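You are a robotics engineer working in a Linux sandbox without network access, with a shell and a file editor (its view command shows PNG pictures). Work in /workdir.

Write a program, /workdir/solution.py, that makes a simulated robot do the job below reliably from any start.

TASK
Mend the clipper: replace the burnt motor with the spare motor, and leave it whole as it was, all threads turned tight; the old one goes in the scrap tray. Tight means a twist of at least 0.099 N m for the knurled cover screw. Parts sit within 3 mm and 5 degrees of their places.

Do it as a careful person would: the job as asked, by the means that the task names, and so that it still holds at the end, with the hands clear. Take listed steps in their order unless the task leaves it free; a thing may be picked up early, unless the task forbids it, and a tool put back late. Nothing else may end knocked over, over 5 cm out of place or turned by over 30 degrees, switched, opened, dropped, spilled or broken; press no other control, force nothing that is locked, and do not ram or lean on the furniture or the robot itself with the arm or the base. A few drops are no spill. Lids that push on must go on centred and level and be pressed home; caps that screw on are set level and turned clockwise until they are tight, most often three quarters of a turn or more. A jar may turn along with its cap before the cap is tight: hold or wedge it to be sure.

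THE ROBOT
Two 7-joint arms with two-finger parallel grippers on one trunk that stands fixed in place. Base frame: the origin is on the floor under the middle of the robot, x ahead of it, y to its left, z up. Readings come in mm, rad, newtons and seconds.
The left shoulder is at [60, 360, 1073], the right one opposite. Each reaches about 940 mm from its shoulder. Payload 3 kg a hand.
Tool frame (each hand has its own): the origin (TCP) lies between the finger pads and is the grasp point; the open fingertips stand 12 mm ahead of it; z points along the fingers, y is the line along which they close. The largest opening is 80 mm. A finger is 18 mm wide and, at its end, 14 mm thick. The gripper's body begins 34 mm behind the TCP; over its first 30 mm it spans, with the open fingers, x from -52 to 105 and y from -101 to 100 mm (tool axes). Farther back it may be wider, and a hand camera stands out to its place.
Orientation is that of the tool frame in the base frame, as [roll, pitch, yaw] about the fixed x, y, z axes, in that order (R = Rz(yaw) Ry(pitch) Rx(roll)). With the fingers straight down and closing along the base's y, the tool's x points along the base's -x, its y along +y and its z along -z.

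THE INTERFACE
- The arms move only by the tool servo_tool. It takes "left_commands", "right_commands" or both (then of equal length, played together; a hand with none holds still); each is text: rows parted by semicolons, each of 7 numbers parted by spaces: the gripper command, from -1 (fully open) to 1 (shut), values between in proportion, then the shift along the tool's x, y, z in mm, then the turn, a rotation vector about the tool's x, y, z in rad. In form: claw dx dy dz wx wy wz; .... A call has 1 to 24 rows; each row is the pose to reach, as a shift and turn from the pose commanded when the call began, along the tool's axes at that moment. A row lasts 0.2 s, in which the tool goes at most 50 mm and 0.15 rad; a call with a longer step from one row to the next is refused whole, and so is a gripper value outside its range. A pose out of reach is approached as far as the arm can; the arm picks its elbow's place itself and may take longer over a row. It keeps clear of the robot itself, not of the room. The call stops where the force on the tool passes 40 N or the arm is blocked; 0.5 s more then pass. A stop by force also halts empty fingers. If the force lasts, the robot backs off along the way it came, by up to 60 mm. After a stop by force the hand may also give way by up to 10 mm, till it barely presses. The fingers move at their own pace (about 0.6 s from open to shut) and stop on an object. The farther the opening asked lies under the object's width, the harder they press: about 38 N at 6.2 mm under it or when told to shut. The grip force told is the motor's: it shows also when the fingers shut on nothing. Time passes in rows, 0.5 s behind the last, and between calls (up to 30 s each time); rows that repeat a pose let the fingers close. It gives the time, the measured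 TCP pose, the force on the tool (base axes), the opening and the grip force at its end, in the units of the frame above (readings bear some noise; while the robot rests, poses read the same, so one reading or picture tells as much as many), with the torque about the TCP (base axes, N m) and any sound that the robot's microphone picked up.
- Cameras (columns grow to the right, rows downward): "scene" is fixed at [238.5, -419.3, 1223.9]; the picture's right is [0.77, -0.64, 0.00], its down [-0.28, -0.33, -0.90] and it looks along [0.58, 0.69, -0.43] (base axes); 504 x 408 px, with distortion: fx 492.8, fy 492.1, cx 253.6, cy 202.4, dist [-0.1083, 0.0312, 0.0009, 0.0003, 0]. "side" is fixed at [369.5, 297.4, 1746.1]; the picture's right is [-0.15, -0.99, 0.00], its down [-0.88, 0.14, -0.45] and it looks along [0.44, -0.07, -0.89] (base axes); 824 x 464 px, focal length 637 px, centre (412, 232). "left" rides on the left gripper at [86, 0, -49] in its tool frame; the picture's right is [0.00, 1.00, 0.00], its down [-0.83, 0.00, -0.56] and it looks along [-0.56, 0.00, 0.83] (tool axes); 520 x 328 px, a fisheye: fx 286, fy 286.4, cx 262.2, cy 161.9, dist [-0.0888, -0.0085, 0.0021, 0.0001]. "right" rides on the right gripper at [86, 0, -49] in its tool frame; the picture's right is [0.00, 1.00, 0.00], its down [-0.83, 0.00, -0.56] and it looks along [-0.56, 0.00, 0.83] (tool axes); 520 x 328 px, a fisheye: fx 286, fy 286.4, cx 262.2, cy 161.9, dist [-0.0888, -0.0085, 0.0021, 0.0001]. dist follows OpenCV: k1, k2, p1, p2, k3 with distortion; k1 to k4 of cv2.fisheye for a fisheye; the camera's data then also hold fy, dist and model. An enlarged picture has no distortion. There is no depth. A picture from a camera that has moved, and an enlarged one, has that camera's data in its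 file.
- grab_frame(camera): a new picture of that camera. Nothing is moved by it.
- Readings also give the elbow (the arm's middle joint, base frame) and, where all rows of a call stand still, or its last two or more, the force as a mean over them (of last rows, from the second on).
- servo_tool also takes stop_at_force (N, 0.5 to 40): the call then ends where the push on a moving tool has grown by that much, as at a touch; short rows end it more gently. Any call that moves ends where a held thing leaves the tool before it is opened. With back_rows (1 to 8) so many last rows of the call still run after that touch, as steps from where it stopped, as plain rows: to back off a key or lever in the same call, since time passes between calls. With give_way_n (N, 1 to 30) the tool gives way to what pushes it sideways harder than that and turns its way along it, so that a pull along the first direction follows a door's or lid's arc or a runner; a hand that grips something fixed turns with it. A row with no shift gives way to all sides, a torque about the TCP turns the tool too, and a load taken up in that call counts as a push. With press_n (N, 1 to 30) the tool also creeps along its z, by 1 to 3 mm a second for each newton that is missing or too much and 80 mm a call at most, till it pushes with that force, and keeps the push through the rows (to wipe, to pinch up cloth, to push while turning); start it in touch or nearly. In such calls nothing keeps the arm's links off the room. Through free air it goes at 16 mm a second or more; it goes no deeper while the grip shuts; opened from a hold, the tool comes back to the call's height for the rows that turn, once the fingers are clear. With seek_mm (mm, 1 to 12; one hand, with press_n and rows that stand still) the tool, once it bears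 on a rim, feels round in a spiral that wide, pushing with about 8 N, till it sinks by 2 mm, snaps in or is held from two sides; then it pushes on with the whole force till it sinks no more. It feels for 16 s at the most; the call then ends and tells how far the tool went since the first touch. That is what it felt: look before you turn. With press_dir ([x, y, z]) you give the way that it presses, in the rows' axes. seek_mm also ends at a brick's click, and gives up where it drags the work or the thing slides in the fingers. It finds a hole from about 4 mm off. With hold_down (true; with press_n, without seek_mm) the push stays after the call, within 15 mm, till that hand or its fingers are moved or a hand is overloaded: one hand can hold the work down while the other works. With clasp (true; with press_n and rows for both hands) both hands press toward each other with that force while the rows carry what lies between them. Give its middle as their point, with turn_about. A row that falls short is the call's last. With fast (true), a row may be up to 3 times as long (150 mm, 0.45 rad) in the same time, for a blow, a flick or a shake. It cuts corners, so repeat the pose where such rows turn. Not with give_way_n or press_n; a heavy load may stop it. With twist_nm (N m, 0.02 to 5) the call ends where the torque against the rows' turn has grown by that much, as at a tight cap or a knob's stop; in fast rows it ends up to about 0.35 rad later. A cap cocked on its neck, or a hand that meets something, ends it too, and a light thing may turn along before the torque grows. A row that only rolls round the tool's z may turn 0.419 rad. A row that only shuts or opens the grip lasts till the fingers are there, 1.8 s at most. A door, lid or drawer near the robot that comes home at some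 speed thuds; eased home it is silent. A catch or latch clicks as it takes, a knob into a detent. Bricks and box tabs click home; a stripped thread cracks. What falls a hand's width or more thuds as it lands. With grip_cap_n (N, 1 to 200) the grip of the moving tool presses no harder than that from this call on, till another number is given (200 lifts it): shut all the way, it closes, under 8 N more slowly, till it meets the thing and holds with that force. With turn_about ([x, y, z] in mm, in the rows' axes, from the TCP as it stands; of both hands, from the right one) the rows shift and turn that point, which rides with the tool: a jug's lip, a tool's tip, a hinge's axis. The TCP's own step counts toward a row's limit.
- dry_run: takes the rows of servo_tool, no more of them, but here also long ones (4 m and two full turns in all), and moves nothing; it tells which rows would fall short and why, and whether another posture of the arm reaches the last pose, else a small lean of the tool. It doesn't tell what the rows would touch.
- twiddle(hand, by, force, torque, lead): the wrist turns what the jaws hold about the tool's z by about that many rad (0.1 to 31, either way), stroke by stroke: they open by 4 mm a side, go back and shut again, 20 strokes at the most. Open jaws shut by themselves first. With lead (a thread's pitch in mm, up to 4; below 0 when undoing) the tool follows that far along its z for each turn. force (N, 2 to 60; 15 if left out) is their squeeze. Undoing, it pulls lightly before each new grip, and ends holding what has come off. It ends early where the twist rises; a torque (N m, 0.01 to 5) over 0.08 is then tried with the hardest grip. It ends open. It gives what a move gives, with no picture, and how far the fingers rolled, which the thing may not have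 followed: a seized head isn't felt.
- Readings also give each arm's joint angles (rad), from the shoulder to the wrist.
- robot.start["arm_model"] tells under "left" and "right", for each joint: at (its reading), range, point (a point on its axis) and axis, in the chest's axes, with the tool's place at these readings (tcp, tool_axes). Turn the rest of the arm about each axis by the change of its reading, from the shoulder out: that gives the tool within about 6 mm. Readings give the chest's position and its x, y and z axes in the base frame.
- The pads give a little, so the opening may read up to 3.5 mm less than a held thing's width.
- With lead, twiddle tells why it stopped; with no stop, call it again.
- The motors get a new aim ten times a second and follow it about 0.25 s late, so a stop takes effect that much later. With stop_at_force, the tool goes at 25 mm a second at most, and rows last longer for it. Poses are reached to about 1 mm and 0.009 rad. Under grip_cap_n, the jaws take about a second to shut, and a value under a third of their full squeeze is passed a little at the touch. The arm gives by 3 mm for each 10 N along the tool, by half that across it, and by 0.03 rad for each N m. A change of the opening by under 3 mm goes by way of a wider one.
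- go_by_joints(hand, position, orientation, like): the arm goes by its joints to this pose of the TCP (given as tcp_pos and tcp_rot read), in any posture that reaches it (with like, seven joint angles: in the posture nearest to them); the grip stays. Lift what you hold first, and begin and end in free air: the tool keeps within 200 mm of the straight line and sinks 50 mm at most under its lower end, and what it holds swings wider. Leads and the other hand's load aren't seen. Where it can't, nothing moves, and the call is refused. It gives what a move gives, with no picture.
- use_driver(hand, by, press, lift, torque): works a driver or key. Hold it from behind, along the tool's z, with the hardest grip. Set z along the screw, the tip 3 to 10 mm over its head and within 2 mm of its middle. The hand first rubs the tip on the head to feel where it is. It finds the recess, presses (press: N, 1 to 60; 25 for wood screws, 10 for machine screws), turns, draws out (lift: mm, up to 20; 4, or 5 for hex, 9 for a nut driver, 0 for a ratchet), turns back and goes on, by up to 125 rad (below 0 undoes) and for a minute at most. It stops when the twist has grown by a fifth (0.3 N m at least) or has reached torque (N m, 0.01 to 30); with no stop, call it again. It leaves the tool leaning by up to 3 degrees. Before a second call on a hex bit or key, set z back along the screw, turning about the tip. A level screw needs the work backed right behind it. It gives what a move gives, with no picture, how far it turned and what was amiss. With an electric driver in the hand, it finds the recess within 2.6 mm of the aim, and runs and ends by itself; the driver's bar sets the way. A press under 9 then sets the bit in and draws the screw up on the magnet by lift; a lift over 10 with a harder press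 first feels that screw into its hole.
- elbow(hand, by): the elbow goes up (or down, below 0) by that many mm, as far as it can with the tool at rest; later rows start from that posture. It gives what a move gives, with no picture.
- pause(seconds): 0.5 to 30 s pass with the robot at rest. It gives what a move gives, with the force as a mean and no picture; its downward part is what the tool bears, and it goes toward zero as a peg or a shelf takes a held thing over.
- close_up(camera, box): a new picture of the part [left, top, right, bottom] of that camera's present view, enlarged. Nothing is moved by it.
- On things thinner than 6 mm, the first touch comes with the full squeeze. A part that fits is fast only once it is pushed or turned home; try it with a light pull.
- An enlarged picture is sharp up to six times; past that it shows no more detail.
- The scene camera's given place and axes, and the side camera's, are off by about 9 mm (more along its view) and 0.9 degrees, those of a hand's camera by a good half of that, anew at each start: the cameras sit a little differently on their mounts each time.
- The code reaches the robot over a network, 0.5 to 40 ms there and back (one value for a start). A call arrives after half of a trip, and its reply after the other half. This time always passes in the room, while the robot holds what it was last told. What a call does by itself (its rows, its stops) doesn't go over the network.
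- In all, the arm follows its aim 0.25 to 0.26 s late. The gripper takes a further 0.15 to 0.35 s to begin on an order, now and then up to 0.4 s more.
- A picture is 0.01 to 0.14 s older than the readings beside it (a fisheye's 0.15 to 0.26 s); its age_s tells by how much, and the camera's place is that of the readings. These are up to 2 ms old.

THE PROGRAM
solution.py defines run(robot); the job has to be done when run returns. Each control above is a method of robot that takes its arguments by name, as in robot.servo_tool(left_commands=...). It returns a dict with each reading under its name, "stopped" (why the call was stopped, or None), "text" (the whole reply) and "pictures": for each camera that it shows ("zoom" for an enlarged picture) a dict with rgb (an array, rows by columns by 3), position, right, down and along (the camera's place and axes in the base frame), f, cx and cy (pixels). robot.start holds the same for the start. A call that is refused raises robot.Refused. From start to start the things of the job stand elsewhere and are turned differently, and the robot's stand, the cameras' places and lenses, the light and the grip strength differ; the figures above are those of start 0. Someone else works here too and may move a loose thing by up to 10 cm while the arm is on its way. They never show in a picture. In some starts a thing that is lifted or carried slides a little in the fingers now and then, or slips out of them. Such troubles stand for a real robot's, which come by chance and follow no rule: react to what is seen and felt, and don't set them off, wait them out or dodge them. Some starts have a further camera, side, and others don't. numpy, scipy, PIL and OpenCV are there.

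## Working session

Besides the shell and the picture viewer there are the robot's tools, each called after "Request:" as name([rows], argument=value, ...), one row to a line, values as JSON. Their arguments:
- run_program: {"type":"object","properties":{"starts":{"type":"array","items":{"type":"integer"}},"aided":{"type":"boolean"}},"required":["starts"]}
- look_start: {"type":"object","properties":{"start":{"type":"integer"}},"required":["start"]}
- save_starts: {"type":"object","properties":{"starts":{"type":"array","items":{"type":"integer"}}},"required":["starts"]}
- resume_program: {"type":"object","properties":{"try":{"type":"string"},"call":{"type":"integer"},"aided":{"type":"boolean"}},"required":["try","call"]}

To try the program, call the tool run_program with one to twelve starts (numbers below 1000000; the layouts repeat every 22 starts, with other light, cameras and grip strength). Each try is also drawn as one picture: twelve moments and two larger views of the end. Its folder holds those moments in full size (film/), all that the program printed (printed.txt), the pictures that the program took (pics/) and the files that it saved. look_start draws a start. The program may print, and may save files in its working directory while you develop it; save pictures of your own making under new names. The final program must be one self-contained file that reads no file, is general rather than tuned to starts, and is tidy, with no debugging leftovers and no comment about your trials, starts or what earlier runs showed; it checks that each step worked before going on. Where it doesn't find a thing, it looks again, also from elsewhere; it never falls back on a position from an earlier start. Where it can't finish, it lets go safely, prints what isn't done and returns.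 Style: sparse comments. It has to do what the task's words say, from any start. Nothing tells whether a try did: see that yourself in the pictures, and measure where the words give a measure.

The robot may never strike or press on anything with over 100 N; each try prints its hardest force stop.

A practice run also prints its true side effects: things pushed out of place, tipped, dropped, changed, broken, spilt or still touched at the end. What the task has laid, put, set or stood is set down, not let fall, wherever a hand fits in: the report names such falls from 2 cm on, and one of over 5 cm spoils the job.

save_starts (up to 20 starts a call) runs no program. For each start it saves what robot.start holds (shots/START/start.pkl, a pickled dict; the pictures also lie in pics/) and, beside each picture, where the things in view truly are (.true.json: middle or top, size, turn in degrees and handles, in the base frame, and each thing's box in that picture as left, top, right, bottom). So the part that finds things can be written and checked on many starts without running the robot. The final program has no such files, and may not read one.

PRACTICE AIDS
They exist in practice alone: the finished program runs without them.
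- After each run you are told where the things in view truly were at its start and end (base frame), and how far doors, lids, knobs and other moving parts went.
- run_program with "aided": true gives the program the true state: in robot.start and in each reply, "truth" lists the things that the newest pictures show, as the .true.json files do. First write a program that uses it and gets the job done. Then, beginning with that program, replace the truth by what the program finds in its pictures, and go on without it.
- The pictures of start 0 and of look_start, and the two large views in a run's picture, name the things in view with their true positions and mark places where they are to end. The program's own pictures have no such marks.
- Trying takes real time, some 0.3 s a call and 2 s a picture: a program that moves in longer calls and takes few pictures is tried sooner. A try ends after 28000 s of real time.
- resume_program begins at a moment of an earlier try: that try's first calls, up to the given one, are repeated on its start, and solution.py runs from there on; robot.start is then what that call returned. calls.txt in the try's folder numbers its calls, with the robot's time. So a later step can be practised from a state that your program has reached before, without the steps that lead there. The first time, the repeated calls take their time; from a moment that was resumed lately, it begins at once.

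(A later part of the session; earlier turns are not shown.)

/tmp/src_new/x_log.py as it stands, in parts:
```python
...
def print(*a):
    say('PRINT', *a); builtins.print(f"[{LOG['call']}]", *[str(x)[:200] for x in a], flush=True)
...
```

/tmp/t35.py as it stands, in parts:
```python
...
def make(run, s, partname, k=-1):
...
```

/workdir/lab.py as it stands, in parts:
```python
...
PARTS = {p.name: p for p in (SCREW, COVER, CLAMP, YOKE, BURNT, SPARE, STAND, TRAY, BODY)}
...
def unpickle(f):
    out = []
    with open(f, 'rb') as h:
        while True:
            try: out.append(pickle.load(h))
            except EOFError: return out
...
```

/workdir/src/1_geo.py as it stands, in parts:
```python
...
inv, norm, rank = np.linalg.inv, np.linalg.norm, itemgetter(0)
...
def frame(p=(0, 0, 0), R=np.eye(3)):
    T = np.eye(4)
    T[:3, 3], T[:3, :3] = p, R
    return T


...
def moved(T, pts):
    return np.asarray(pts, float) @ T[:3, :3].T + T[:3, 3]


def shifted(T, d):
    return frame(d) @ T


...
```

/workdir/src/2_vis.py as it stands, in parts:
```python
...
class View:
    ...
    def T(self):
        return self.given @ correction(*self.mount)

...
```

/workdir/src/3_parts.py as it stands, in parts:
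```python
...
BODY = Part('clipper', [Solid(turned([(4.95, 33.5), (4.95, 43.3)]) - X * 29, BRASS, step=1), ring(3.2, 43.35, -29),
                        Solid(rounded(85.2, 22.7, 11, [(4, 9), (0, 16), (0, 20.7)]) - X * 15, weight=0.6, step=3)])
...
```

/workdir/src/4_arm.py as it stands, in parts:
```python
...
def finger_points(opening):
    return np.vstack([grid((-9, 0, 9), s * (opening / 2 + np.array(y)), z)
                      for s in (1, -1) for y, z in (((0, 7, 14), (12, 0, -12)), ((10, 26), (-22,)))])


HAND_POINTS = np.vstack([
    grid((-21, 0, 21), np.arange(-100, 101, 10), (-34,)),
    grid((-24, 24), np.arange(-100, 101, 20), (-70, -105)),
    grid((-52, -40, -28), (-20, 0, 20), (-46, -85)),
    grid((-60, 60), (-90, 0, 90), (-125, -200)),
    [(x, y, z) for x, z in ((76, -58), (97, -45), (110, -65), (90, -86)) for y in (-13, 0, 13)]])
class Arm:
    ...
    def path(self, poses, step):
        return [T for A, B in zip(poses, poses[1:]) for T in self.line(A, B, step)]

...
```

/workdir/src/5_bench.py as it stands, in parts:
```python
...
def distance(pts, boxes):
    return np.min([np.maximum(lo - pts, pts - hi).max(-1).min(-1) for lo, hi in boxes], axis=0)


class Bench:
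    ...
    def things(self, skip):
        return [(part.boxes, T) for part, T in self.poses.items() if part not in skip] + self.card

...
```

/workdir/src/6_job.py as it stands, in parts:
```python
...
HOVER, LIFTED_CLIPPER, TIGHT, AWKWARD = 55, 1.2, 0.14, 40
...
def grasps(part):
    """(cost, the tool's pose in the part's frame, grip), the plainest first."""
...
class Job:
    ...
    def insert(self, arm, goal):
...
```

Request:
run_program(starts=[91,103,104,89,96,101,99,102,106,107,116,117], aided=true)

```text
start 91: the program ran to its end; ended at 1598 s after 858 calls; force stops 0; side effects: none; picture: runs/037_start91/film.png
truly, at the start (base frame, mm): spare motor middle [770.0, -101.0, 752.0], turned 162.0 degrees; clipper cover middle [740.0, 70.0, 778.0], turned -90.0 degrees; knurled cover screw middle [740.0, 84.0, 790.0], turned -90.0 degrees; scrap tray top [787.0, -212.0, 746.0], turned -173.0 degrees; hair clipper body middle [740.0, 55.0, 768.0], turned -90.0 degrees; leaflet middle [884.0, 420.0, 875.0], turned -88.0 degrees; scrap tray middle [787.0, -212.0, 753.0], turned -173.0 degrees
truly, at the end (base frame, mm): spare motor middle [741.0, 44.0, 764.0], turned -90.0 degrees; clipper cover middle [740.0, 68.0, 778.0], turned -90.0 degrees; knurled cover screw middle [740.0, 82.0, 790.0], turned 44.0 degrees; burnt motor middle [786.0, -212.0, 756.0], turned -128.0 degrees; scrap tray top [787.0, -212.0, 746.0], turned -173.0 degrees
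[129] screw: it slipped from the fingers
[358] yoke: it slipped from the fingers
[385] yoke: it has to be taken again
[409] yoke: it has to be taken again
[511] screw: it has to be taken again
[674] screw: it slipped from the fingers
[699] screw: it has to be taken again
[722] screw: it has to be taken again
[858] The clipper is mended.

start 103: the program ran to its end; ended at 1220 s after 700 calls; force stops 0; side effects: clipper screw on the floor; picture: runs/037_start103/film.png
truly, at the start (base frame, mm): spare motor middle [830.0, 25.0, 752.0], turned -84.0 degrees; clipper cover middle [740.0, 120.0, 778.0], turned -90.0 degrees; knurled cover screw middle [740.0, 134.0, 790.0], turned -90.0 degrees; scrap tray top [743.0, -120.0, 746.0], turned -117.0 degrees; scrap tray middle [743.0, -120.0, 753.0], turned -117.0 degrees; leaflet middle [889.0, 420.0, 875.0], turned -90.0 degrees; hair clipper body middle [740.0, 105.0, 768.0], turned -90.0 degrees
truly, at the end (base frame, mm): spare motor middle [740.0, 94.0, 764.0], turned -90.0 degrees; clipper cover middle [740.0, 118.0, 778.0], turned -90.0 degrees; knurled cover screw middle [267.0, -637.0, 8.0], turned 6.0 degrees; burnt motor middle [742.0, -121.0, 756.0], turned -57.0 degrees; scrap tray top [743.0, -120.0, 746.0], turned -117.0 degrees; hair clipper body middle [740.0, 104.0, 768.0], turned -90.0 degrees; scrap tray middle [743.0, -120.0, 753.0], turned -117.0 degrees; leaflet middle [889.0, 420.0, 875.0], turned -90.0 degrees
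[144] screw: it slipped from the fingers
[308] yoke: it slipped from the fingers
[332] yoke: it has to be taken again
[365] clamp: it has moved
[442] screw: it has to be taken again
[558] screw: it slipped from the fingers
[562] screw: it has moved
[566] screw: it has moved
[570] screw: it has moved
[574] screw: it has moved
[578] screw: it has moved
[583] screw: it has moved
[586] screw: it has moved
[590] screw: it has moved
[595] screw: it has moved
[599] screw: it has moved
[602] screw: it has moved
[666] screw: the hand does not get to it
[699] screw: it was not where it had been
[699] set the screw in: no way to carry the screw was found
[700] Not done: set the screw in; tighten the screw; see that the burnt motor is in the scrap tray

start 104: the program ran to its end; ended at 1364 s after 803 calls; force stops 0; side effects: none; picture: runs/037_start104/film.png
truly, at the start (base frame, mm): spare motor middle [693.0, 62.0, 752.0], turned -6.0 degrees; clipper cover middle [590.0, 120.0, 778.0], turned -90.0 degrees; knurled cover screw middle [590.0, 134.0, 790.0], turned -90.0 degrees; scrap tray top [550.0, -225.0, 746.0], turned -90.0 degrees; scrap tray middle [550.0, -225.0, 753.0], turned -90.0 degrees; leaflet middle [739.0, 420.0, 875.0], turned -90.0 degrees; hair clipper body middle [590.0, 105.0, 768.0], turned -90.0 degrees
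truly, at the end (base frame, mm): spare motor middle [589.0, 96.0, 764.0], turned -90.0 degrees; clipper cover middle [589.0, 120.0, 778.0], turned -90.0 degrees; knurled cover screw middle [590.0, 134.0, 790.0], turned -133.0 degrees; burnt motor middle [550.0, -225.0, 756.0], turned -90.0 degrees; scrap tray top [550.0, -225.0, 746.0], turned -90.0 degrees; leaflet middle [739.0, 420.0, 875.0], turned -90.0 degrees; scrap tray middle [550.0, -225.0, 753.0], turned -90.0 degrees; insulating tape middle [770.0, -420.0, 749.0], turned -90.0 degrees
[162] screw: it slipped from the fingers
[308] spare motor: the fingers did not close on it as they should
[385] clamp: it slipped from the fingers
[406] clamp: it has to be taken again
[429] clamp: it has to be taken again
[506] screw: it had to be pushed clear
[531] screw: it has to be taken again
[554] screw: it has to be taken again
[580] screw: it slipped from the fingers
[604] screw: it has to be taken again
[628] screw: it has to be taken again
[651] screw: it has to be taken again
[674] screw: it does not sit in its place
[729] screw: it does not come off the clipper
[803] The clipper is mended.

start 89: the program ran to its end; ended at 1060 s after 623 calls; force stops 0; side effects: none; picture: runs/037_start89/film.png
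truly, at the start (base frame, mm): spare motor middle [702.0, -48.0, 752.0], turned -44.0 degrees; clipper cover middle [790.0, 170.0, 778.0], turned -90.0 degrees; knurled cover screw middle [790.0, 184.0, 790.0], turned -90.0 degrees; scrap tray top [750.0, -175.0, 746.0], turned -90.0 degrees; scrap tray middle [750.0, -175.0, 753.0], turned -90.0 degrees; hair clipper body middle [790.0, 155.0, 768.0], turned -90.0 degrees
truly, at the end (base frame, mm): spare motor middle [790.0, 146.0, 764.0], turned -90.0 degrees; clipper cover middle [790.0, 170.0, 778.0], turned -90.0 degrees; knurled cover screw middle [790.0, 184.0, 790.0], turned -124.0 degrees; burnt motor middle [751.0, -175.0, 756.0], turned -104.0 degrees; scrap tray top [750.0, -175.0, 746.0], turned -90.0 degrees
[150] screw: it slipped from the fingers
[357] clamp: it slipped from the fingers
[425] screw: it had to be pushed clear
[448] screw: it has to be taken again
[472] screw: it slipped from the fingers
[501] screw: it has to be taken again
[527] screw: it has to be taken again
[623] The clipper is mended.

start 96: the program ran to its end; ended at 1333 s after 712 calls; force stops 0; side effects: none; picture: runs/037_start96/film.png
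truly, at the start (base frame, mm): spare motor middle [847.0, -69.0, 752.0], turned -131.0 degrees; clipper cover middle [790.0, 120.0, 778.0], turned -90.0 degrees; knurled cover screw middle [790.0, 134.0, 790.0], turned -90.0 degrees; scrap tray top [707.0, -67.0, 746.0], turned -85.0 degrees; scrap tray middle [707.0, -67.0, 753.0], turned -85.0 degrees; hair clipper body middle [790.0, 105.0, 768.0], turned -90.0 degrees
truly, at the end (base frame, mm): spare motor middle [791.0, 94.0, 764.0], turned -89.0 degrees; clipper cover middle [790.0, 118.0, 778.0], turned -90.0 degrees; knurled cover screw middle [790.0, 132.0, 790.0], turned -146.0 degrees; burnt motor middle [706.0, -66.0, 756.0], turned -115.0 degrees; scrap tray top [707.0, -67.0, 746.0], turned -85.0 degrees
[244] screw: it slipped from the fingers
[339] yoke: it slipped from the fingers
[362] yoke: it has to be taken again
[387] yoke: it has to be taken again
[478] spare motor: it was not where it had been
[602] screw: it slipped from the fingers
[624] screw: it had to be pushed clear
[712] The clipper is mended.

start 101: the program ran to its end; ended at 1186 s after 723 calls; force stops 0; side effects: none; picture: runs/037_start101/film.png
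truly, at the start (base frame, mm): spare motor middle [731.0, -176.0, 752.0], turned 165.0 degrees; clipper cover middle [690.0, 70.0, 778.0], turned -90.0 degrees; knurled cover screw middle [690.0, 84.0, 790.0], turned -90.0 degrees; scrap tray top [650.0, -275.0, 746.0], turned -90.0 degrees; leaflet middle [823.0, 393.0, 875.0], turned -91.0 degrees; hair clipper body middle [690.0, 55.0, 768.0], turned -90.0 degrees; scrap tray middle [650.0, -275.0, 753.0], turned -90.0 degrees
truly, at the end (base frame, mm): spare motor middle [689.0, 46.0, 764.0], turned -90.0 degrees; clipper cover middle [690.0, 70.0, 778.0], turned -90.0 degrees; knurled cover screw middle [690.0, 84.0, 790.0], turned -77.0 degrees; burnt motor middle [647.0, -274.0, 756.0], turned -135.0 degrees; scrap tray top [650.0, -275.0, 746.0], turned -90.0 degrees; scrap tray middle [650.0, -275.0, 753.0], turned -90.0 degrees; leaflet middle [823.0, 393.0, 875.0], turned -91.0 degrees
[150] screw: it slipped from the fingers
[208] clamp: it slipped from the fingers
[236] clamp: it has to be taken again
[483] screw: it has to be taken again
[504] screw: the hand does not get to it
[528] screw: it has to be taken again
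[551] screw: it has to be taken again
[576] screw: it slipped from the fingers
[594] screw: it does not sit in its place
[648] screw: it does not come off the clipper
[723] The clipper is mended.

start 99: the program ran to its end; ended at 710 s after 448 calls; force stops 0; side effects: none; picture: runs/037_start99/film.png
truly, at the start (base frame, mm): spare motor middle [758.0, -29.0, 752.0], turned 112.0 degrees; clipper cover middle [690.0, 120.0, 778.0], turned -90.0 degrees; knurled cover screw middle [690.0, 134.0, 790.0], turned -90.0 degrees; scrap tray top [639.0, -84.0, 746.0], turned 34.0 degrees; hair clipper body middle [690.0, 105.0, 768.0], turned -90.0 degrees; scrap tray middle [639.0, -84.0, 753.0], turned 34.0 degrees; leaflet middle [833.0, 408.0, 875.0], turned -89.0 degrees
truly, at the end (base frame, mm): spare motor middle [690.0, 95.0, 764.0], turned -89.0 degrees; drive yoke middle [690.0, 71.0, 766.0], turned -90.0 degrees; clipper cover middle [690.0, 119.0, 778.0], turned -90.0 degrees; motor clamp middle [690.0, 104.0, 770.0], turned 91.0 degrees; knurled cover screw middle [719.0, 249.0, 750.0], turned 111.0 degrees; burnt motor middle [640.0, -84.0, 756.0], turned -86.0 degrees; scrap tray top [639.0, -84.0, 746.0], turned 34.0 degrees; leaflet middle [833.0, 408.0, 875.0], turned -89.0 degrees
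[139] screw: it slipped from the fingers
[197] clamp: it slipped from the fingers
[224] clamp: it has to be taken again
[447] set the screw in: no way to carry the screw was found
[448] Not done: set the screw in; tighten the screw; see that the burnt motor is in the scrap tray

start 102: the program ran to its end; ended at 1049 s after 634 calls; force stops 0; side effects: none; picture: runs/037_start102/film.png
truly, at the start (base frame, mm): spare motor middle [790.0, -56.0, 752.0], turned -118.0 degrees; clipper cover middle [690.0, 120.0, 778.0], turned -90.0 degrees; knurled cover screw middle [690.0, 134.0, 790.0], turned -90.0 degrees; scrap tray top [650.0, -225.0, 746.0], turned -90.0 degrees; scrap tray middle [650.0, -225.0, 753.0], turned -90.0 degrees; hair clipper body middle [690.0, 105.0, 768.0], turned -90.0 degrees; leaflet middle [811.0, 446.0, 875.0], turned -89.0 degrees; insulating tape middle [870.0, -420.0, 749.0], turned -90.0 degrees
truly, at the end (base frame, mm): spare motor middle [690.0, 94.0, 764.0], turned -88.0 degrees; clipper cover middle [690.0, 118.0, 778.0], turned -90.0 degrees; knurled cover screw middle [690.0, 132.0, 790.0], turned 126.0 degrees; burnt motor middle [650.0, -211.0, 756.0], turned -45.0 degrees; scrap tray top [650.0, -225.0, 746.0], turned -90.0 degrees; scrap tray middle [650.0, -225.0, 753.0], turned -90.0 degrees; leaflet middle [811.0, 446.0, 875.0], turned -89.0 degrees
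[156] screw: it slipped from the fingers
[234] yoke: it slipped from the fingers
[237] yoke: it has moved
[261] yoke: it has to be taken again
[476] screw: it slipped from the fingers
[509] screw: it has to be taken again
[534] screw: it has to be taken again
[634] The clipper is mended.

start 106: the program ran to its end; ended at 1010 s after 558 calls; force stops 0; side effects: none; picture: runs/037_start106/film.png
truly, at the start (base frame, mm): spare motor middle [821.0, -38.0, 752.0], turned 90.0 degrees; clipper cover middle [740.0, 120.0, 778.0], turned -90.0 degrees; knurled cover screw middle [740.0, 134.0, 790.0], turned -90.0 degrees; scrap tray top [676.0, -124.0, 746.0], turned 177.0 degrees; scrap tray middle [676.0, -124.0, 753.0], turned 177.0 degrees; hair clipper body middle [740.0, 105.0, 768.0], turned -90.0 degrees
truly, at the end (base frame, mm): spare motor middle [740.0, 95.0, 764.0], turned -90.0 degrees; clipper cover middle [740.0, 119.0, 778.0], turned -90.0 degrees; knurled cover screw middle [740.0, 133.0, 790.0], turned 28.0 degrees; burnt motor middle [676.0, -125.0, 756.0], turned -78.0 degrees; scrap tray top [676.0, -124.0, 746.0], turned 177.0 degrees
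[130] screw: it slipped from the fingers
[313] yoke: it slipped from the fingers
[340] yoke: it has to be taken again
[363] yoke: it has to be taken again
[476] screw: it slipped from the fingers
[558] The clipper is mended.

start 107: the program ran to its end; ended at 1048 s after 612 calls; force stops 0; side effects: none; picture: runs/037_start107/film.png
truly, at the start (base frame, mm): spare motor middle [847.0, 9.0, 752.0], turned 68.0 degrees; clipper cover middle [790.0, 170.0, 778.0], turned -90.0 degrees; knurled cover screw middle [790.0, 184.0, 790.0], turned -90.0 degrees; scrap tray top [750.0, -175.0, 746.0], turned -90.0 degrees; scrap tray middle [750.0, -175.0, 753.0], turned -90.0 degrees; hair clipper body middle [790.0, 155.0, 768.0], turned -90.0 degrees
truly, at the end (base frame, mm): spare motor middle [790.0, 146.0, 764.0], turned -89.0 degrees; clipper cover middle [790.0, 170.0, 778.0], turned -90.0 degrees; knurled cover screw middle [790.0, 184.0, 790.0], turned 96.0 degrees; burnt motor middle [749.0, -174.0, 756.0], turned -105.0 degrees; scrap tray top [750.0, -175.0, 746.0], turned -90.0 degrees
[155] screw: it slipped from the fingers
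[335] spare motor: it slipped from the fingers
[353] spare motor: it was not where it had been
[405] yoke: it slipped from the fingers
[525] screw: it slipped from the fingers
[612] The clipper is mended.

start 116: the program ran to its end; ended at 614 s after 352 calls; force stops 0; side effects: none; picture: runs/037_start116/film.png
truly, at the start (base frame, mm): spare motor middle [836.0, -51.0, 752.0], turned -61.0 degrees; clipper cover middle [790.0, 170.0, 778.0], turned -90.0 degrees; knurled cover screw middle [790.0, 184.0, 790.0], turned -90.0 degrees; scrap tray top [750.0, -175.0, 746.0], turned -90.0 degrees; scrap tray middle [750.0, -175.0, 753.0], turned -90.0 degrees; hair clipper body middle [790.0, 155.0, 768.0], turned -90.0 degrees
truly, at the end (base frame, mm): spare motor middle [789.0, 146.0, 764.0], turned -90.0 degrees; drive yoke middle [798.0, 104.0, 769.0], turned 2.0 degrees; clipper cover middle [693.0, 371.0, 757.0], turned -90.0 degrees; motor clamp middle [695.0, 235.0, 758.0], turned -90.0 degrees; knurled cover screw middle [800.0, 306.0, 753.0], turned 53.0 degrees; burnt motor middle [751.0, -174.0, 756.0], turned -104.0 degrees; scrap tray top [750.0, -175.0, 746.0], turned -90.0 degrees
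[151] screw: it slipped from the fingers
[351] yoke: it slipped from the fingers
[351] fit the spare motor, the yoke and the clamp: no way to carry the yoke was found
[352] Not done: fit the spare motor, the yoke and the clamp; put on the cover; set the screw in; tighten the screw; see that the burnt motor is in the scrap tray

start 117: the program ran to its end; ended at 1098 s after 631 calls; force stops 0; side effects: none; picture: runs/037_start117/film.png
truly, at the start (base frame, mm): spare motor middle [671.0, 52.0, 752.0], turned 66.0 degrees; clipper cover middle [790.0, 120.0, 778.0], turned -90.0 degrees; knurled cover screw middle [790.0, 134.0, 790.0], turned -90.0 degrees; scrap tray top [750.0, -225.0, 746.0], turned -90.0 degrees; scrap tray middle [750.0, -225.0, 753.0], turned -90.0 degrees; leaflet middle [908.0, 471.0, 875.0], turned -82.0 degrees; hair clipper body middle [790.0, 105.0, 768.0], turned -90.0 degrees
truly, at the end (base frame, mm): spare motor middle [791.0, 94.0, 764.0], turned -90.0 degrees; clipper cover middle [790.0, 118.0, 778.0], turned -90.0 degrees; knurled cover screw middle [790.0, 132.0, 790.0], turned 159.0 degrees; burnt motor middle [749.0, -225.0, 756.0], turned -136.0 degrees; scrap tray top [750.0, -225.0, 746.0], turned -90.0 degrees
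[148] screw: it slipped from the fingers
[175] screw: it has to be taken again
[253] yoke: it slipped from the fingers
[277] yoke: it has to be taken again
[302] yoke: it has to be taken again
[515] screw: it slipped from the fingers
[538] screw: it has to be taken again
[631] The clipper is mended.
```

```bash
cd /workdir; ./lg 037 103 440 700 170 | grep -v "spots\|plan\|pick\|has moved" | cut -c1-165 | head -70
```

```text
[442 698] see identify screw 0.85 at [635.43 -5.45 749.71] yaw 179.4 tilt 90.0 true [636.0, -5.0, 750.0] 90.0 tilt 90 pic 442
[442 698] PRINT screw: it has to be taken again
[446 708] see recheck screw 0.85 at [635.37 -5.49 749.71] yaw 178.2 tilt 90.0 true [636.0, -5.0, 750.0] 90.0 tilt 90 pic 446
[454 716] holds w 14.4 grip 37.8 at [623. -5.6 758.5]
[457 724] DROP screw [-29.13 1.84 72.43]
[459 726] ! left [737.5 140.2 837.4] w 0.1 | heard thud, thud 
[460 728] hunt screw
[461 729] ? left hand out of reach, approached as far as the arm can: row 4 (row 4: joint 5, 6 at its end (1 is at the shoulder); short by 3.0 mm and 0.052 rad)
[464 732] ? left hand out of reach, approached as far as the arm can: row 5 (row 5: joint 6, 7 at its end (1 is at the shoulder); short by 35.0 mm and 0.105 rad)
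[467 735] ? left hand out of reach, approached as far as the arm can: row 5 (row 5: joint 6, 7 at its end (1 is at the shoulder); short by 19.0 mm and 0.07 rad)
[469 736] see identify screw 0.16 at [782.85 -231.3 752.06] yaw 113.0 tilt 180.0 true [267.0, -637.0, 8.0] 6.0 tilt 90 pic 469
[470 739] ? left hand out of reach, approached as far as the arm can: row 4 (row 4: joint 6, 7 at its end (1 is at the shoulder); short by 16.0 mm and 0.14 rad)
[473 741] ? left hand out of reach, approached as far as the arm can: row 3 (row 3: joint 6, 7 at its end (1 is at the shoulder); short by 7.0 mm and 0.07 rad)
[474 741] ? left hand out of reach, approached as far as the arm can: row 1 (row 1: joint 6, 7 at its end (1 is at the shoulder); short by 7.0 mm and 0.07 rad)
[476 742] see identify screw 0.08 at [796.12 -252.61 752.06] yaw 154.9 tilt 180.0 true [267.0, -637.0, 8.0] 6.0 tilt 90 pic 476
[476 742] see tumbled screw 0.28 at [826.89 -281.58 766.75] yaw -60.5 tilt 169.1 true [267.0, -637.0, 8.0] 6.0 tilt 90 pic 476
[477 752] ? left hand out of reach, approached as far as the arm can: row 3 (row 3: joint 6, 7 at its end (1 is at the shoulder); short by 19.0 mm and 0.087 rad)
[480 754] ? left hand out of reach, approached as far as the arm can: row 3 (row 3: joint 6, 7 at its end (1 is at the shoulder); short by 19.0 mm and 0.087 rad)
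[482 756] see identify screw 0.08 at [714.79 -229.16 752.06] yaw -122.1 tilt 180.0 true [267.0, -637.0, 8.0] 6.0 tilt 90 pic 482
[483 760] ? left hand out of reach, approached as far as the arm can: row 3 (row 3: joint 6, 7 at its end (1 is at the shoulder); short by 7.0 mm and 0.052 rad)
[486 762] ? left hand out of reach, approached as far as the arm can: row 3 (row 3: joint 6, 7 at its end (1 is at the shoulder); short by 6.0 mm and 0.07 rad)
[487 763] ? left hand out of reach, approached as far as the arm can: row 1 (row 1: joint 6, 7 at its end (1 is at the shoulder); short by 9.0 mm and 0.087 rad)
[489 764] see identify screw 0.07 at [683.44 -249.26 752.06] yaw 0.2 tilt 0.0 true [267.0, -637.0, 8.0] 6.0 tilt 90 pic 489
[489 764] see tumbled screw 0.33 at [667.74 -245.8 775.07] yaw 0.1 tilt 8.6 true [267.0, -637.0, 8.0] 6.0 tilt 90 pic 489
[490 776] ? left hand out of reach, approached as far as the arm can: row 3 (row 3: joint 6, 7 at its end (1 is at the shoulder); short by 12.0 mm and 0.087 rad)
[493 778] ? left hand out of reach, approached as far as the arm can: row 3 (row 3: joint 6, 7 at its end (1 is at the shoulder); short by 10.0 mm and 0.087 rad)
[495 779] see identify screw 0.00 at [740.08 132.48 752.06] yaw 0.0 tilt 0.0 true [267.0, -637.0, 8.0] 6.0 tilt 90 pic 495
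[496 780] ? left hand out of reach, approached as far as the arm can: row 3 (row 3: joint 6, 7 at its end (1 is at the shoulder); short by 11.0 mm and 0.087 rad)
[499 782] ? left hand out of reach, approached as far as the arm can: row 3 (row 3: joint 6, 7 at its end (1 is at the shoulder); short by 9.0 mm and 0.087 rad)
[501 784] see identify screw 0.12 at [722.67 112.69 749.71] yaw -3.3 tilt 90.0 true [267.0, -637.0, 8.0] 6.0 tilt 90 pic 501
[502 785] ? left hand out of reach, approached as far as the arm can: row 3 (row 3: joint 6, 7 at its end (1 is at the shoulder); short by 5.0 mm and 0.052 rad)
[503 786] ? left hand out of reach, approached as far as the arm can: row 1 (row 1: joint 6, 7 at its end (1 is at the shoulder); short by 4.0 mm and 0.052 rad)
[506 788] ? left hand out of reach, approached as far as the arm can: row 3 (row 3: joint 6, 7 at its end (1 is at the shoulder); short by 4.0 mm and 0.052 rad)
[507 789] ? left hand out of reach, approached as far as the arm can: row 1 (row 1: joint 6, 7 at its end (1 is at the shoulder); short by 6.0 mm and 0.087 rad)
[508 790] ? left hand out of reach, approached as far as the arm can: row 1 (row 1: joint 6, 7 at its end (1 is at the shoulder); short by 6.0 mm and 0.087 rad)
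[509 790] ? left hand out of reach, approached as far as the arm can: row 1 (row 1: joint 6, 7 at its end (1 is at the shoulder); short by 6.0 mm and 0.087 rad)
[511 791] see identify screw 0.00 at [767.08 102.48 752.06] yaw 0.0 tilt 0.0 true [267.0, -637.0, 8.0] 6.0 tilt 90 pic 511
[511 791] see tumbled screw 0.00 at [783.88 74.28 769.66] yaw -103.3 tilt 82.9 true [267.0, -637.0, 8.0] 6.0 tilt 90 pic 511
[512 796] ? left hand out of reach, approached as far as the arm can: row 3 (row 3: joint 6, 7 at its end (1 is at the shoulder); short by 17.0 mm and 0.07 rad)
[515 798] ? left hand out of reach, approached as far as the arm can: row 3 (row 3: joint 6, 7 at its end (1 is at the shoulder); short by 16.0 mm and 0.07 rad)
[517 799] see identify screw 0.00 at [749.8 279.71 752.06] yaw 0.0 tilt 0.0 true [267.0, -637.0, 8.0] 6.0 tilt 90 pic 517
[518 800] ? left hand out of reach, approached as far as the arm can: row 3 (row 3: joint 6, 7 at its end (1 is at the shoulder); short by 7.0 mm and 0.087 rad)
[521 803] ? left hand out of reach, approached as far as the arm can: row 3 (row 3: joint 6, 7 at its end (1 is at the shoulder); short by 9.0 mm and 0.087 rad)
[524 805] ? left hand out of reach, approached as far as the arm can: row 3 (row 3: joint 6, 7 at its end (1 is at the shoulder); short by 5.0 mm and 0.052 rad)
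[525 806] ? left hand out of reach, approached as far as the arm can: row 1 (row 1: joint 6, 7 at its end (1 is at the shoulder); short by 5.0 mm and 0.052 rad)
[528 808] ? left hand out of reach, approached as far as the arm can: row 3 (row 3: joint 6, 7 at its end (1 is at the shoulder); short by 4.0 mm and 0.087 rad)
[531 810] ? left hand out of reach, approached as far as the arm can: row 3 (row 3: joint 6, 7 at its end (1 is at the shoulder); short by 5.0 mm and 0.087 rad)
[533 811] see identify screw 0.29 at [704.9 5.64 749.71] yaw 41.0 tilt 90.0 true [267.0, -637.0, 8.0] 6.0 tilt 90 pic 533
[534 814] ? left hand out of reach, approached as far as the arm can: row 3 (row 3: joint 6, 7 at its end (1 is at the shoulder); short by 2.0 mm and 0.052 rad)
[535 814] ? left hand out of reach, approached as far as the arm can: row 1 (row 1: joint 6, 7 at its end (1 is at the shoulder); short by 3.0 mm and 0.052 rad)
[538 816] ? left hand out of reach, approached as far as the arm can: row 3 (row 3: joint 6, 7 at its end (1 is at the shoulder); short by 2.0 mm and 0.087 rad)
[539 817] ? left hand out of reach, approached as far as the arm can: row 1 (row 1: joint 6, 7 at its end (1 is at the shoulder); short by 2.0 mm and 0.087 rad)
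[540 818] ? left hand out of reach, approached as far as the arm can: row 1 (row 1: joint 6, 7 at its end (1 is at the shoulder); short by 2.0 mm and 0.087 rad)
[541 818] ? left hand out of reach, approached as far as the arm can: row 1 (row 1: joint 6, 7 at its end (1 is at the shoulder); short by 3.0 mm and 0.087 rad)
[543 820] see identify screw 0.30 at [733.68 -50.8 752.06] yaw -1.4 tilt 0.0 true [267.0, -637.0, 8.0] 6.0 tilt 90 pic 543
[543 820] see tumbled screw 0.48 at [704.97 -37.3 792.57] yaw -78.0 tilt 125.0 true [267.0, -637.0, 8.0] 6.0 tilt 90 pic 543
[544 833] ? left hand out of reach, approached as far as the arm can: row 3 (row 3: joint 6, 7 at its end (1 is at the shoulder); short by 6.0 mm and 0.087 rad)
[547 835] ? left hand out of reach, approached as far as the arm can: row 3 (row 3: joint 6, 7 at its end (1 is at the shoulder); short by 9.0 mm and 0.087 rad)
[549 836] see identify screw 0.34 at [719.4 -61.64 749.71] yaw 32.7 tilt 90.0 true [267.0, -637.0, 8.0] 6.0 tilt 90 pic 549
[550 839] ? left hand out of reach, approached as far as the arm can: row 3 (row 3: joint 6, 7 at its end (1 is at the shoulder); short by 4.0 mm and 0.052 rad)
[553 841] ? left hand out of reach, approached as far as the arm can: row 3 (row 3: joint 6, 7 at its end (1 is at the shoulder); short by 3.0 mm and 0.087 rad)
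[554 842] ? left hand out of reach, approached as far as the arm can: row 1 (row 1: joint 6, 7 at its end (1 is at the shoulder); short by 3.0 mm and 0.087 rad)
[555 842] ? left hand out of reach, approached as far as the arm can: row 1 (row 1: joint 6, 7 at its end (1 is at the shoulder); short by 3.0 mm and 0.087 rad)
[556 843] ? left hand out of reach, approached as far as the arm can: row 1 (row 1: joint 6, 7 at its end (1 is at the shoulder); short by 3.0 mm and 0.105 rad)
[558 844] see identify screw 0.40 at [724.62 -71.22 749.71] yaw 26.4 tilt 90.0 true [267.0, -637.0, 8.0] 6.0 tilt 90 pic 558
[558 844] see tumbled screw 0.53 at [727.31 -83.41 770.44] yaw -67.8 tilt 160.6 true [267.0, -637.0, 8.0] 6.0 tilt 90 pic 558
[558 844] FOUND [186.94 -11.96 28.58] [727.31 -83.41 770.44] -68 161 true [267.0, -637.0, 8.0] 6.0 tilt 90
[558 844] PRINT screw: it slipped from the fingers
[559 875] ? left hand out of reach, approached as far as the arm can: row 4 (row 4: joint 6, 7 at its end (1 is at the shoulder); short by 31.0 mm and 0.07 rad)
[562 880] see recheck screw 0.50 at [724.57 -60.81 770.44] yaw -62.0 tilt 160.6 true [267.0, -637.0, 8.0] 6.0 tilt 90 pic 562
```

```bash
cd /workdir && ./lg 037 104 651 745 190 | grep -v "spots\|plan.*none" | head -30; echo; ./lg 037 101 576 600 190 | grep -v "spots\|plan.*none"; echo; ./lg 037 116 335 352 190; echo; ./lg 037 99 130 140 190 | tail -4
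```

```text
[651 1106] see identify screw 0.81 at [485.79 -5.91 749.85] yaw 178.8 tilt 90.0 true [486.0, -6.0, 750.0] 90.0 tilt 90 pic 651
[651 1106] PRINT screw: it has to be taken again
[651 1106] plan screw 71: left grasp [-9.19 0. 23.51] lean 50 yaw -60 goal [589.88 132.65 784.3] -60 spare 304 hand 14
[651 1106] plan screw 172: left grasp [-6. 0. 15.8] lean 0 yaw 0 goal [495.7 -4.96 749.85] -180 spare 233 hand 35
[651 1106] pick left screw
[655 1116] see recheck screw 0.82 at [486.09 -6.1 749.85] yaw 177.4 tilt 90.0 true [486.0, -6.0, 750.0] 90.0 tilt 90 pic 655
[661 1123] holds w 14.6 grip 46.0 at [473.3 -5.8 759.1]
[662 1124] put screw seat tcp [585.25 140.61 807.83]
[666 1132] see check_grasp screw 0.78 at [588.35 131.93 824.67] yaw -59.5 tilt 0.5 true [588.0, 132.0, 824.0] -115.0 tilt 0 pic 666
[670 1137] ! left [585.3 141.2 807.7] w 14.6 touch 
[674 1141] see recheck screw 0.84 at [588.46 135.15 795.] yaw -59.2 tilt 0.0 true [590.0, 133.0, 795.0] -115.0 tilt 0 pic 674
[674 1141] PRINT screw: it does not sit in its place
[674 1141] plan screw 0: left grasp [0. 0. 24.5] lean 0 yaw -75 goal [589.88 132.65 784.3] -60 spare 222 hand 25
[674 1141] pick left screw
[677 1146] see recheck screw 0.94 at [589.55 133.45 795.] yaw -58.1 tilt 0.0 true [590.0, 133.0, 795.0] -115.0 tilt 0 pic 677
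[683 1153] holds w 14.2 grip 45.4 at [589.5 133.7 809.]
[686 1157] load 2.18
[696 1170] load 2.03
[706 1182] load 2.35
[716 1195] load 2.31
[726 1207] load 1.70
[729 1212] PRINT screw: it does not come off the clipper
[729 1212] tighten 
[732 1217] see recheck screw 0.88 at [588.24 132.81 797.] yaw -60.7 tilt 0.1 true [590.0, 133.0, 795.0] -116.0 tilt 0 pic 732
[735 1220] arc [588.23 132.83 810.8] -70 70

[576 936] see identify screw 0.78 at [534.45 15.11 749.94] yaw -87.8 tilt 90.0 true [535.0, 15.0, 750.0] -176.0 tilt 90 pic 576
[576 936] FOUND [37.99 -156.27 7.85] [534.45 15.11 749.94] -88 90 true [535.0, 15.0, 750.0] -176.0 tilt 90
[576 936] PRINT screw: it slipped from the fingers
[576 936] plan screw 69: left grasp [-9.19 0. 23.51] lean 50 yaw -45 goal [690.64 82.27 784.39] -45 spare 208 hand 20
[576 936] plan screw 171: left grasp [-9. 0. 15.8] lean 0 yaw -180 goal [600.7 -4.99 749.94] -180 spare 152 hand 12
[576 936] pick left screw
[579 946] see recheck screw 0.86 at [534.33 15.15 749.94] yaw -85.7 tilt 90.0 true [535.0, 15.0, 750.0] -176.0 tilt 90 pic 579
[584 952] holds w 14.0 grip 48.1 at [533.9 3.1 759.1]
[585 953] put screw seat tcp [684.42 88.47 807.56]
[588 959] see check_grasp screw 0.71 at [691.19 81.04 825.56] yaw -45.0 tilt 0.2 true [691.0, 81.0, 826.0] -59.0 tilt 0 pic 588
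[590 963] ! left [684.1 88.5 807.1] w 14.0 touch 
[594 966] see recheck screw 0.82 at [688.01 84.39 795.09] yaw -45.0 tilt 0.0 true [690.0, 82.0, 795.0] -59.0 tilt 0 pic 594
[594 966] PRINT screw: it does not sit in its place
[594 966] plan screw 0: left grasp [0. 0. 24.5] lean 0 yaw -75 goal [690.64 82.27 784.39] -45 spare 110 hand 49
[594 966] pick left screw
[597 972] see recheck screw 0.94 at [690.28 82.33 795.09] yaw -45.9 tilt 0.0 true [690.0, 82.0, 795.0] -59.0 tilt 0 pic 597

[335 555] hunt yoke
[344 568] see identify yoke 0.39 at [819.44 94.71 754.01] yaw 176.9 tilt 0.0 true [798.0, 104.0, 769.0] 2.0 tilt 55 pic 344
[344 568] spots [804.74 105.39 772.01] [807.74 75.39 772.01] [828.74 105.39 748.01] true [798.0, 104.0, 769.0] 2.0 tilt 55 [341, 344]
[351 584] see identify yoke 0.35 at [810.8 85.93 748.01] yaw 2.3 tilt 90.0 true [798.0, 104.0, 769.0] 2.0 tilt 55 pic 351
[351 584] see tumbled yoke 0.90 at [798.27 103.61 769.58] yaw 2.4 tilt 54.0 true [798.0, 104.0, 769.0] 2.0 tilt 55 pic 351
[351 584] FOUND [50.87 7.31 27.57] [798.27 103.61 769.58] 2 54 true [798.0, 104.0, 769.0] 2.0 tilt 55
[351 584] PRINT yoke: it slipped from the fingers
[351 584] plan yoke none
[351 584] plan yoke none
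[351 584] shove yoke
[351 584] PRINT fit the spare motor, the yoke and the clamp: no way to carry the yoke was found
[352 614] PRINT Not done: fit the spare motor, the yoke and the clamp; put on the cover; set the screw in; tighten the screw; see that the burnt motor is in the scrap tray
[352 614] end

[139 253] FOUND [-143.92 29.6 7.85] [719.98 248.6 749.94] 21 90 true [719.0, 249.0, 750.0] 111.0 tilt 90
[139 253] PRINT screw: it slipped from the fingers
[139 253] plan cover 3: left grasp [0. 0. 17.] lean 0 yaw -90 goal [590. 310. 742.09] -90 spare 257 hand 35
[139 253] pick left cover
```

```bash
cd /workdir && head -c 600 runs/037_start103/calls.txt; cat > /tmp/t55.py <<'E'
from lab import *
sys.path.insert(0,'/tmp')
import t35
for run, s, name, kk in ((37,99,'screw','identify'),(36,96,'screw','identify'),(37,116,'yoke','tumbled'),(34,92,'clamp','identify')):
    job = t35.make(run, s, name); b = job.bench; part = PARTS[name]; B = b.poses[BODY]
    b.poses[part] = T = [m for m in unpickle(f'runs/0{run}_start{s}/matches.pkl') if m['part'] == name and m['who'] == kk][-1]['T']
    print(s, name, moved(inv(B)@T, part.middle).round(), 'axes', (inv(B)@T)[:3,:3].T.round(2).tolist(), [moved(inv(B)@C, [[0, box[0][1], 0],[0, box[1][1], 0]]).round()[:,:2].tolist() for (box,), C in b.card])
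    best=[]; names=[p.name for p in b.poses if p is not part]+['card']
    for cost, grasp, grip in grasps(part):
        P = T @ grasp; arm = job.left
        if P[2,2] > -0.45: continue
        fp = moved(P, finger_points(grip.width + grip.play)); hp = moved(P, HAND_POINTS)
        low = moved(P, finger_points(grip.width))[:, 2].min() - b.z - 1.8
        if low < -2: continue
        f = [distance(moved(inv(Q), fp), bx) for bx, Q in b.things([part])]; h = [distance(moved(inv(Q), hp), bx) for bx, Q in b.things([part])]
        best.append((round(float(min(min(f),min(h),low)),1), f'f {min(f):.1f} {names[np.argmin(f)]} h {min(h):.1f} {names[np.argmin(h)]} low {low:.1f}', 'tcp', (inv(B)@P)[:3,3].round().tolist(), 'z', (inv(B)@P)[:3,2].round(2).tolist(), 'x', (inv(B)@P)[:3,0].round(2).tolist(), grip.width, grip.play, all(map(arm.reaches, (P, shifted(P, Z * 40), P @ frame(-Z * HOVER))))))
    for r in sorted(best, key=lambda f: -f[0])[:6]: print('   ', *r)
E
./py /tmp/t55.py
```

```text
1 2.5 s servo_tool
2 4.5 s servo_tool
3 5.5 s pause
4 5.5 s grab_frame
5 10.1 s servo_tool
6 11.1 s pause
7 11.2 s grab_frame
8 16.4 s servo_tool
9 17.4 s pause
10 17.4 s close_up
11 20.9 s servo_tool
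12 21.9 s pause
13 21.9 s close_up
14 25.8 s servo_tool
15 26.8 s pause
16 26.9 s close_up
17 32.0 s servo_tool
18 33.0 s pause
19 33.0 s close_up
20 36.1 s servo_tool
21 37.1 s pause
22 37.1 s close_up
23 41.2 s servo_tool
24 42.2 s pause
25 42.2 s close_up
26 47.0 s servo_tool
27 49.9 s servo_tool
28 50.6 s servo_tool
29 51.3 s servo_tool
30 52.1 s servo_tool
31 54.7 s servo_tool
32 56.0 s serv99 screw [-144.   30.    8.] axes [[-0.0, 0.0, -1.0], [-0.94, -0.35, 0.0], [-0.35, 0.94, 0.0]] [[[-86.0, 52.0], [-519.0, 43.0]]]
    -0.7 f -0.7 screw stand h -0.7 cover low 1.5 tcp [-145.0, 33.0, 17.0] z [-0.06, 0.16, -0.98] x [0.35, -0.92, -0.17] 16 10 True
    -0.7 f -0.7 screw stand h -0.7 cover low 1.5 tcp [-145.0, 33.0, 17.0] z [-0.06, 0.16, -0.98] x [0.35, -0.92, -0.17] 16 5 True
    -1.4 f -0.6 screw stand h -0.2 cover low -1.4 tcp [-145.0, 33.0, 14.0] z [-0.06, 0.16, -0.98] x [0.35, -0.92, -0.17] 16 10 True
    -1.4 f -0.4 screw stand h -0.2 cover low -1.4 tcp [-145.0, 33.0, 14.0] z [-0.06, 0.16, -0.98] x [0.35, -0.92, -0.17] 16 5 True
    -1.5 f -1.5 card h 2.1 card low 2.4 tcp [-147.0, 38.0, 18.0] z [-0.06, 0.16, -0.98] x [0.35, -0.92, -0.17] 16 5 True
    -2.2 f -1.0 card h -2.2 cover low 1.9 tcp [-146.0, 36.0, 18.0] z [-0.12, 0.32, -0.94] x [0.33, -0.88, -0.34] 16 10 True
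96 screw [-144.   29.    8.] axes [[0.0, -0.0, -1.0], [0.57, 0.82, 0.0], [0.82, -0.57, 0.0]] [[[-27.0, 51.0], [-457.0, 59.0]]]
    1.2 f 2.3 clipper h 3.6 card low 1.2 tcp [-145.0, 28.0, 18.0] z [0.37, 0.53, -0.77] x [0.44, 0.63, 0.64] 20 10 False
    1.2 f 2.3 clipper h 3.6 card low 1.2 tcp [-145.0, 28.0, 18.0] z [0.37, 0.53, -0.77] x [-0.44, -0.63, -0.64] 20 10 True
    1.2 f 4.1 clipper h 3.6 card low 1.2 tcp [-145.0, 28.0, 18.0] z [0.37, 0.53, -0.77] x [0.44, 0.63, 0.64] 20 5 False
    1.2 f 4.1 clipper h 3.6 card low 1.2 tcp [-145.0, 28.0, 18.0] z [0.37, 0.53, -0.77] x [-0.44, -0.63, -0.64] 20 5 True
    1.1 f 3.3 clipper h 6.5 cover low 1.1 tcp [-146.0, 26.0, 17.0] z [0.44, 0.63, -0.64] x [0.37, 0.53, 0.77] 20 10 False
    1.1 f 3.5 screw stand h 3.0 screw stand low 1.1 tcp [-147.0, 25.0, 17.0] z [0.5, 0.71, -0.5] x [0.29, 0.41, 0.87] 20 10 False
116 yoke [51.  7. 28.] axes [[-0.02, 0.66, -0.75], [-0.91, 0.3, 0.29], [0.42, 0.69, 0.59]] [[[-90.0, 61.0], [-519.0, 50.0]]]
    -2.5 f -2.5 clipper h 27.0 clipper low 13.2 tcp [45.0, 20.0, 38.0] z [0.09, -0.75, -0.65] x [1.0, 0.09, 0.04] 12 5 False
    -2.5 f -2.5 clipper h 25.1 card low 13.2 tcp [45.0, 20.0, 38.0] z [0.09, -0.75, -0.65] x [-1.0, -0.09, -0.04] 12 5 False
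    -2.7 f -2.7 clipper h 27.2 clipper low 13.4 tcp [50.0, 20.0, 39.0] z [0.09, -0.75, -0.65] x [1.0, 0.09, 0.04] 12 5 False
    -2.7 f -2.7 clipper h 25.0 card low 13.4 tcp [50.0, 20.0, 39.0] z [0.09, -0.75, -0.65] x [-1.0, -0.09, -0.04] 12 5 False
    -2.7 f -2.7 clipper h 1.7 card low 12.6 tcp [50.0, 21.0, 39.0] z [0.43, -0.68, -0.6] x [-0.9, -0.34, -0.26] 12 5 False
    -2.7 f -2.7 clipper h 1.7 card low 12.6 tcp [50.0, 21.0, 39.0] z [0.43, -0.68, -0.6] x [0.9, 0.34, 0.26] 12 5 False
92 clamp [-65.  59.   7.] axes [[0.0, -0.0, -1.0], [0.42, 0.91, 0.0], [0.91, -0.42, 0.0]] [[[-79.0, 58.0], [-511.0, 49.0]]]
    -1.3 f -1.3 clipper h 0.9 card low 3.4 tcp [-69.0, 61.0, 20.0] z [-0.31, 0.14, -0.94] x [-0.85, 0.4, 0.34] 35 10 True
    -1.3 f -1.3 clipper h 2.3 yoke low 3.4 tcp [-69.0, 61.0, 20.0] z [-0.31, 0.14, -0.94] x [0.85, -0.4, -0.34] 35 10 True
    -1.9 f -1.9 clipper h 1.3 spare motor low 2.8 tcp [-67.0, 60.0, 19.0] z [-0.45, 0.21, -0.87] x [-0.78, 0.37, 0.5] 35 10 True
    -1.9 f -1.9 clipper h 0.9 card low 3.4 tcp [-69.0, 61.0, 20.0] z [-0.31, 0.14, -0.94] x [-0.85, 0.4, 0.34] 35 5 True
    -1.9 f -1.9 clipper h 2.3 yoke low 3.4 tcp [-69.0, 61.0, 20.0] z [-0.31, 0.14, -0.94] x [0.85, -0.4, -0.34] 35 5 True
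    -1.9 f -1.9 clipper h 1.3 spare motor low 2.8 tcp [-67.0, 60.0, 19.0] z [-0.45, 0.21, -0.87] x [-0.78, 0.37, 0.5] 35 5 True
```

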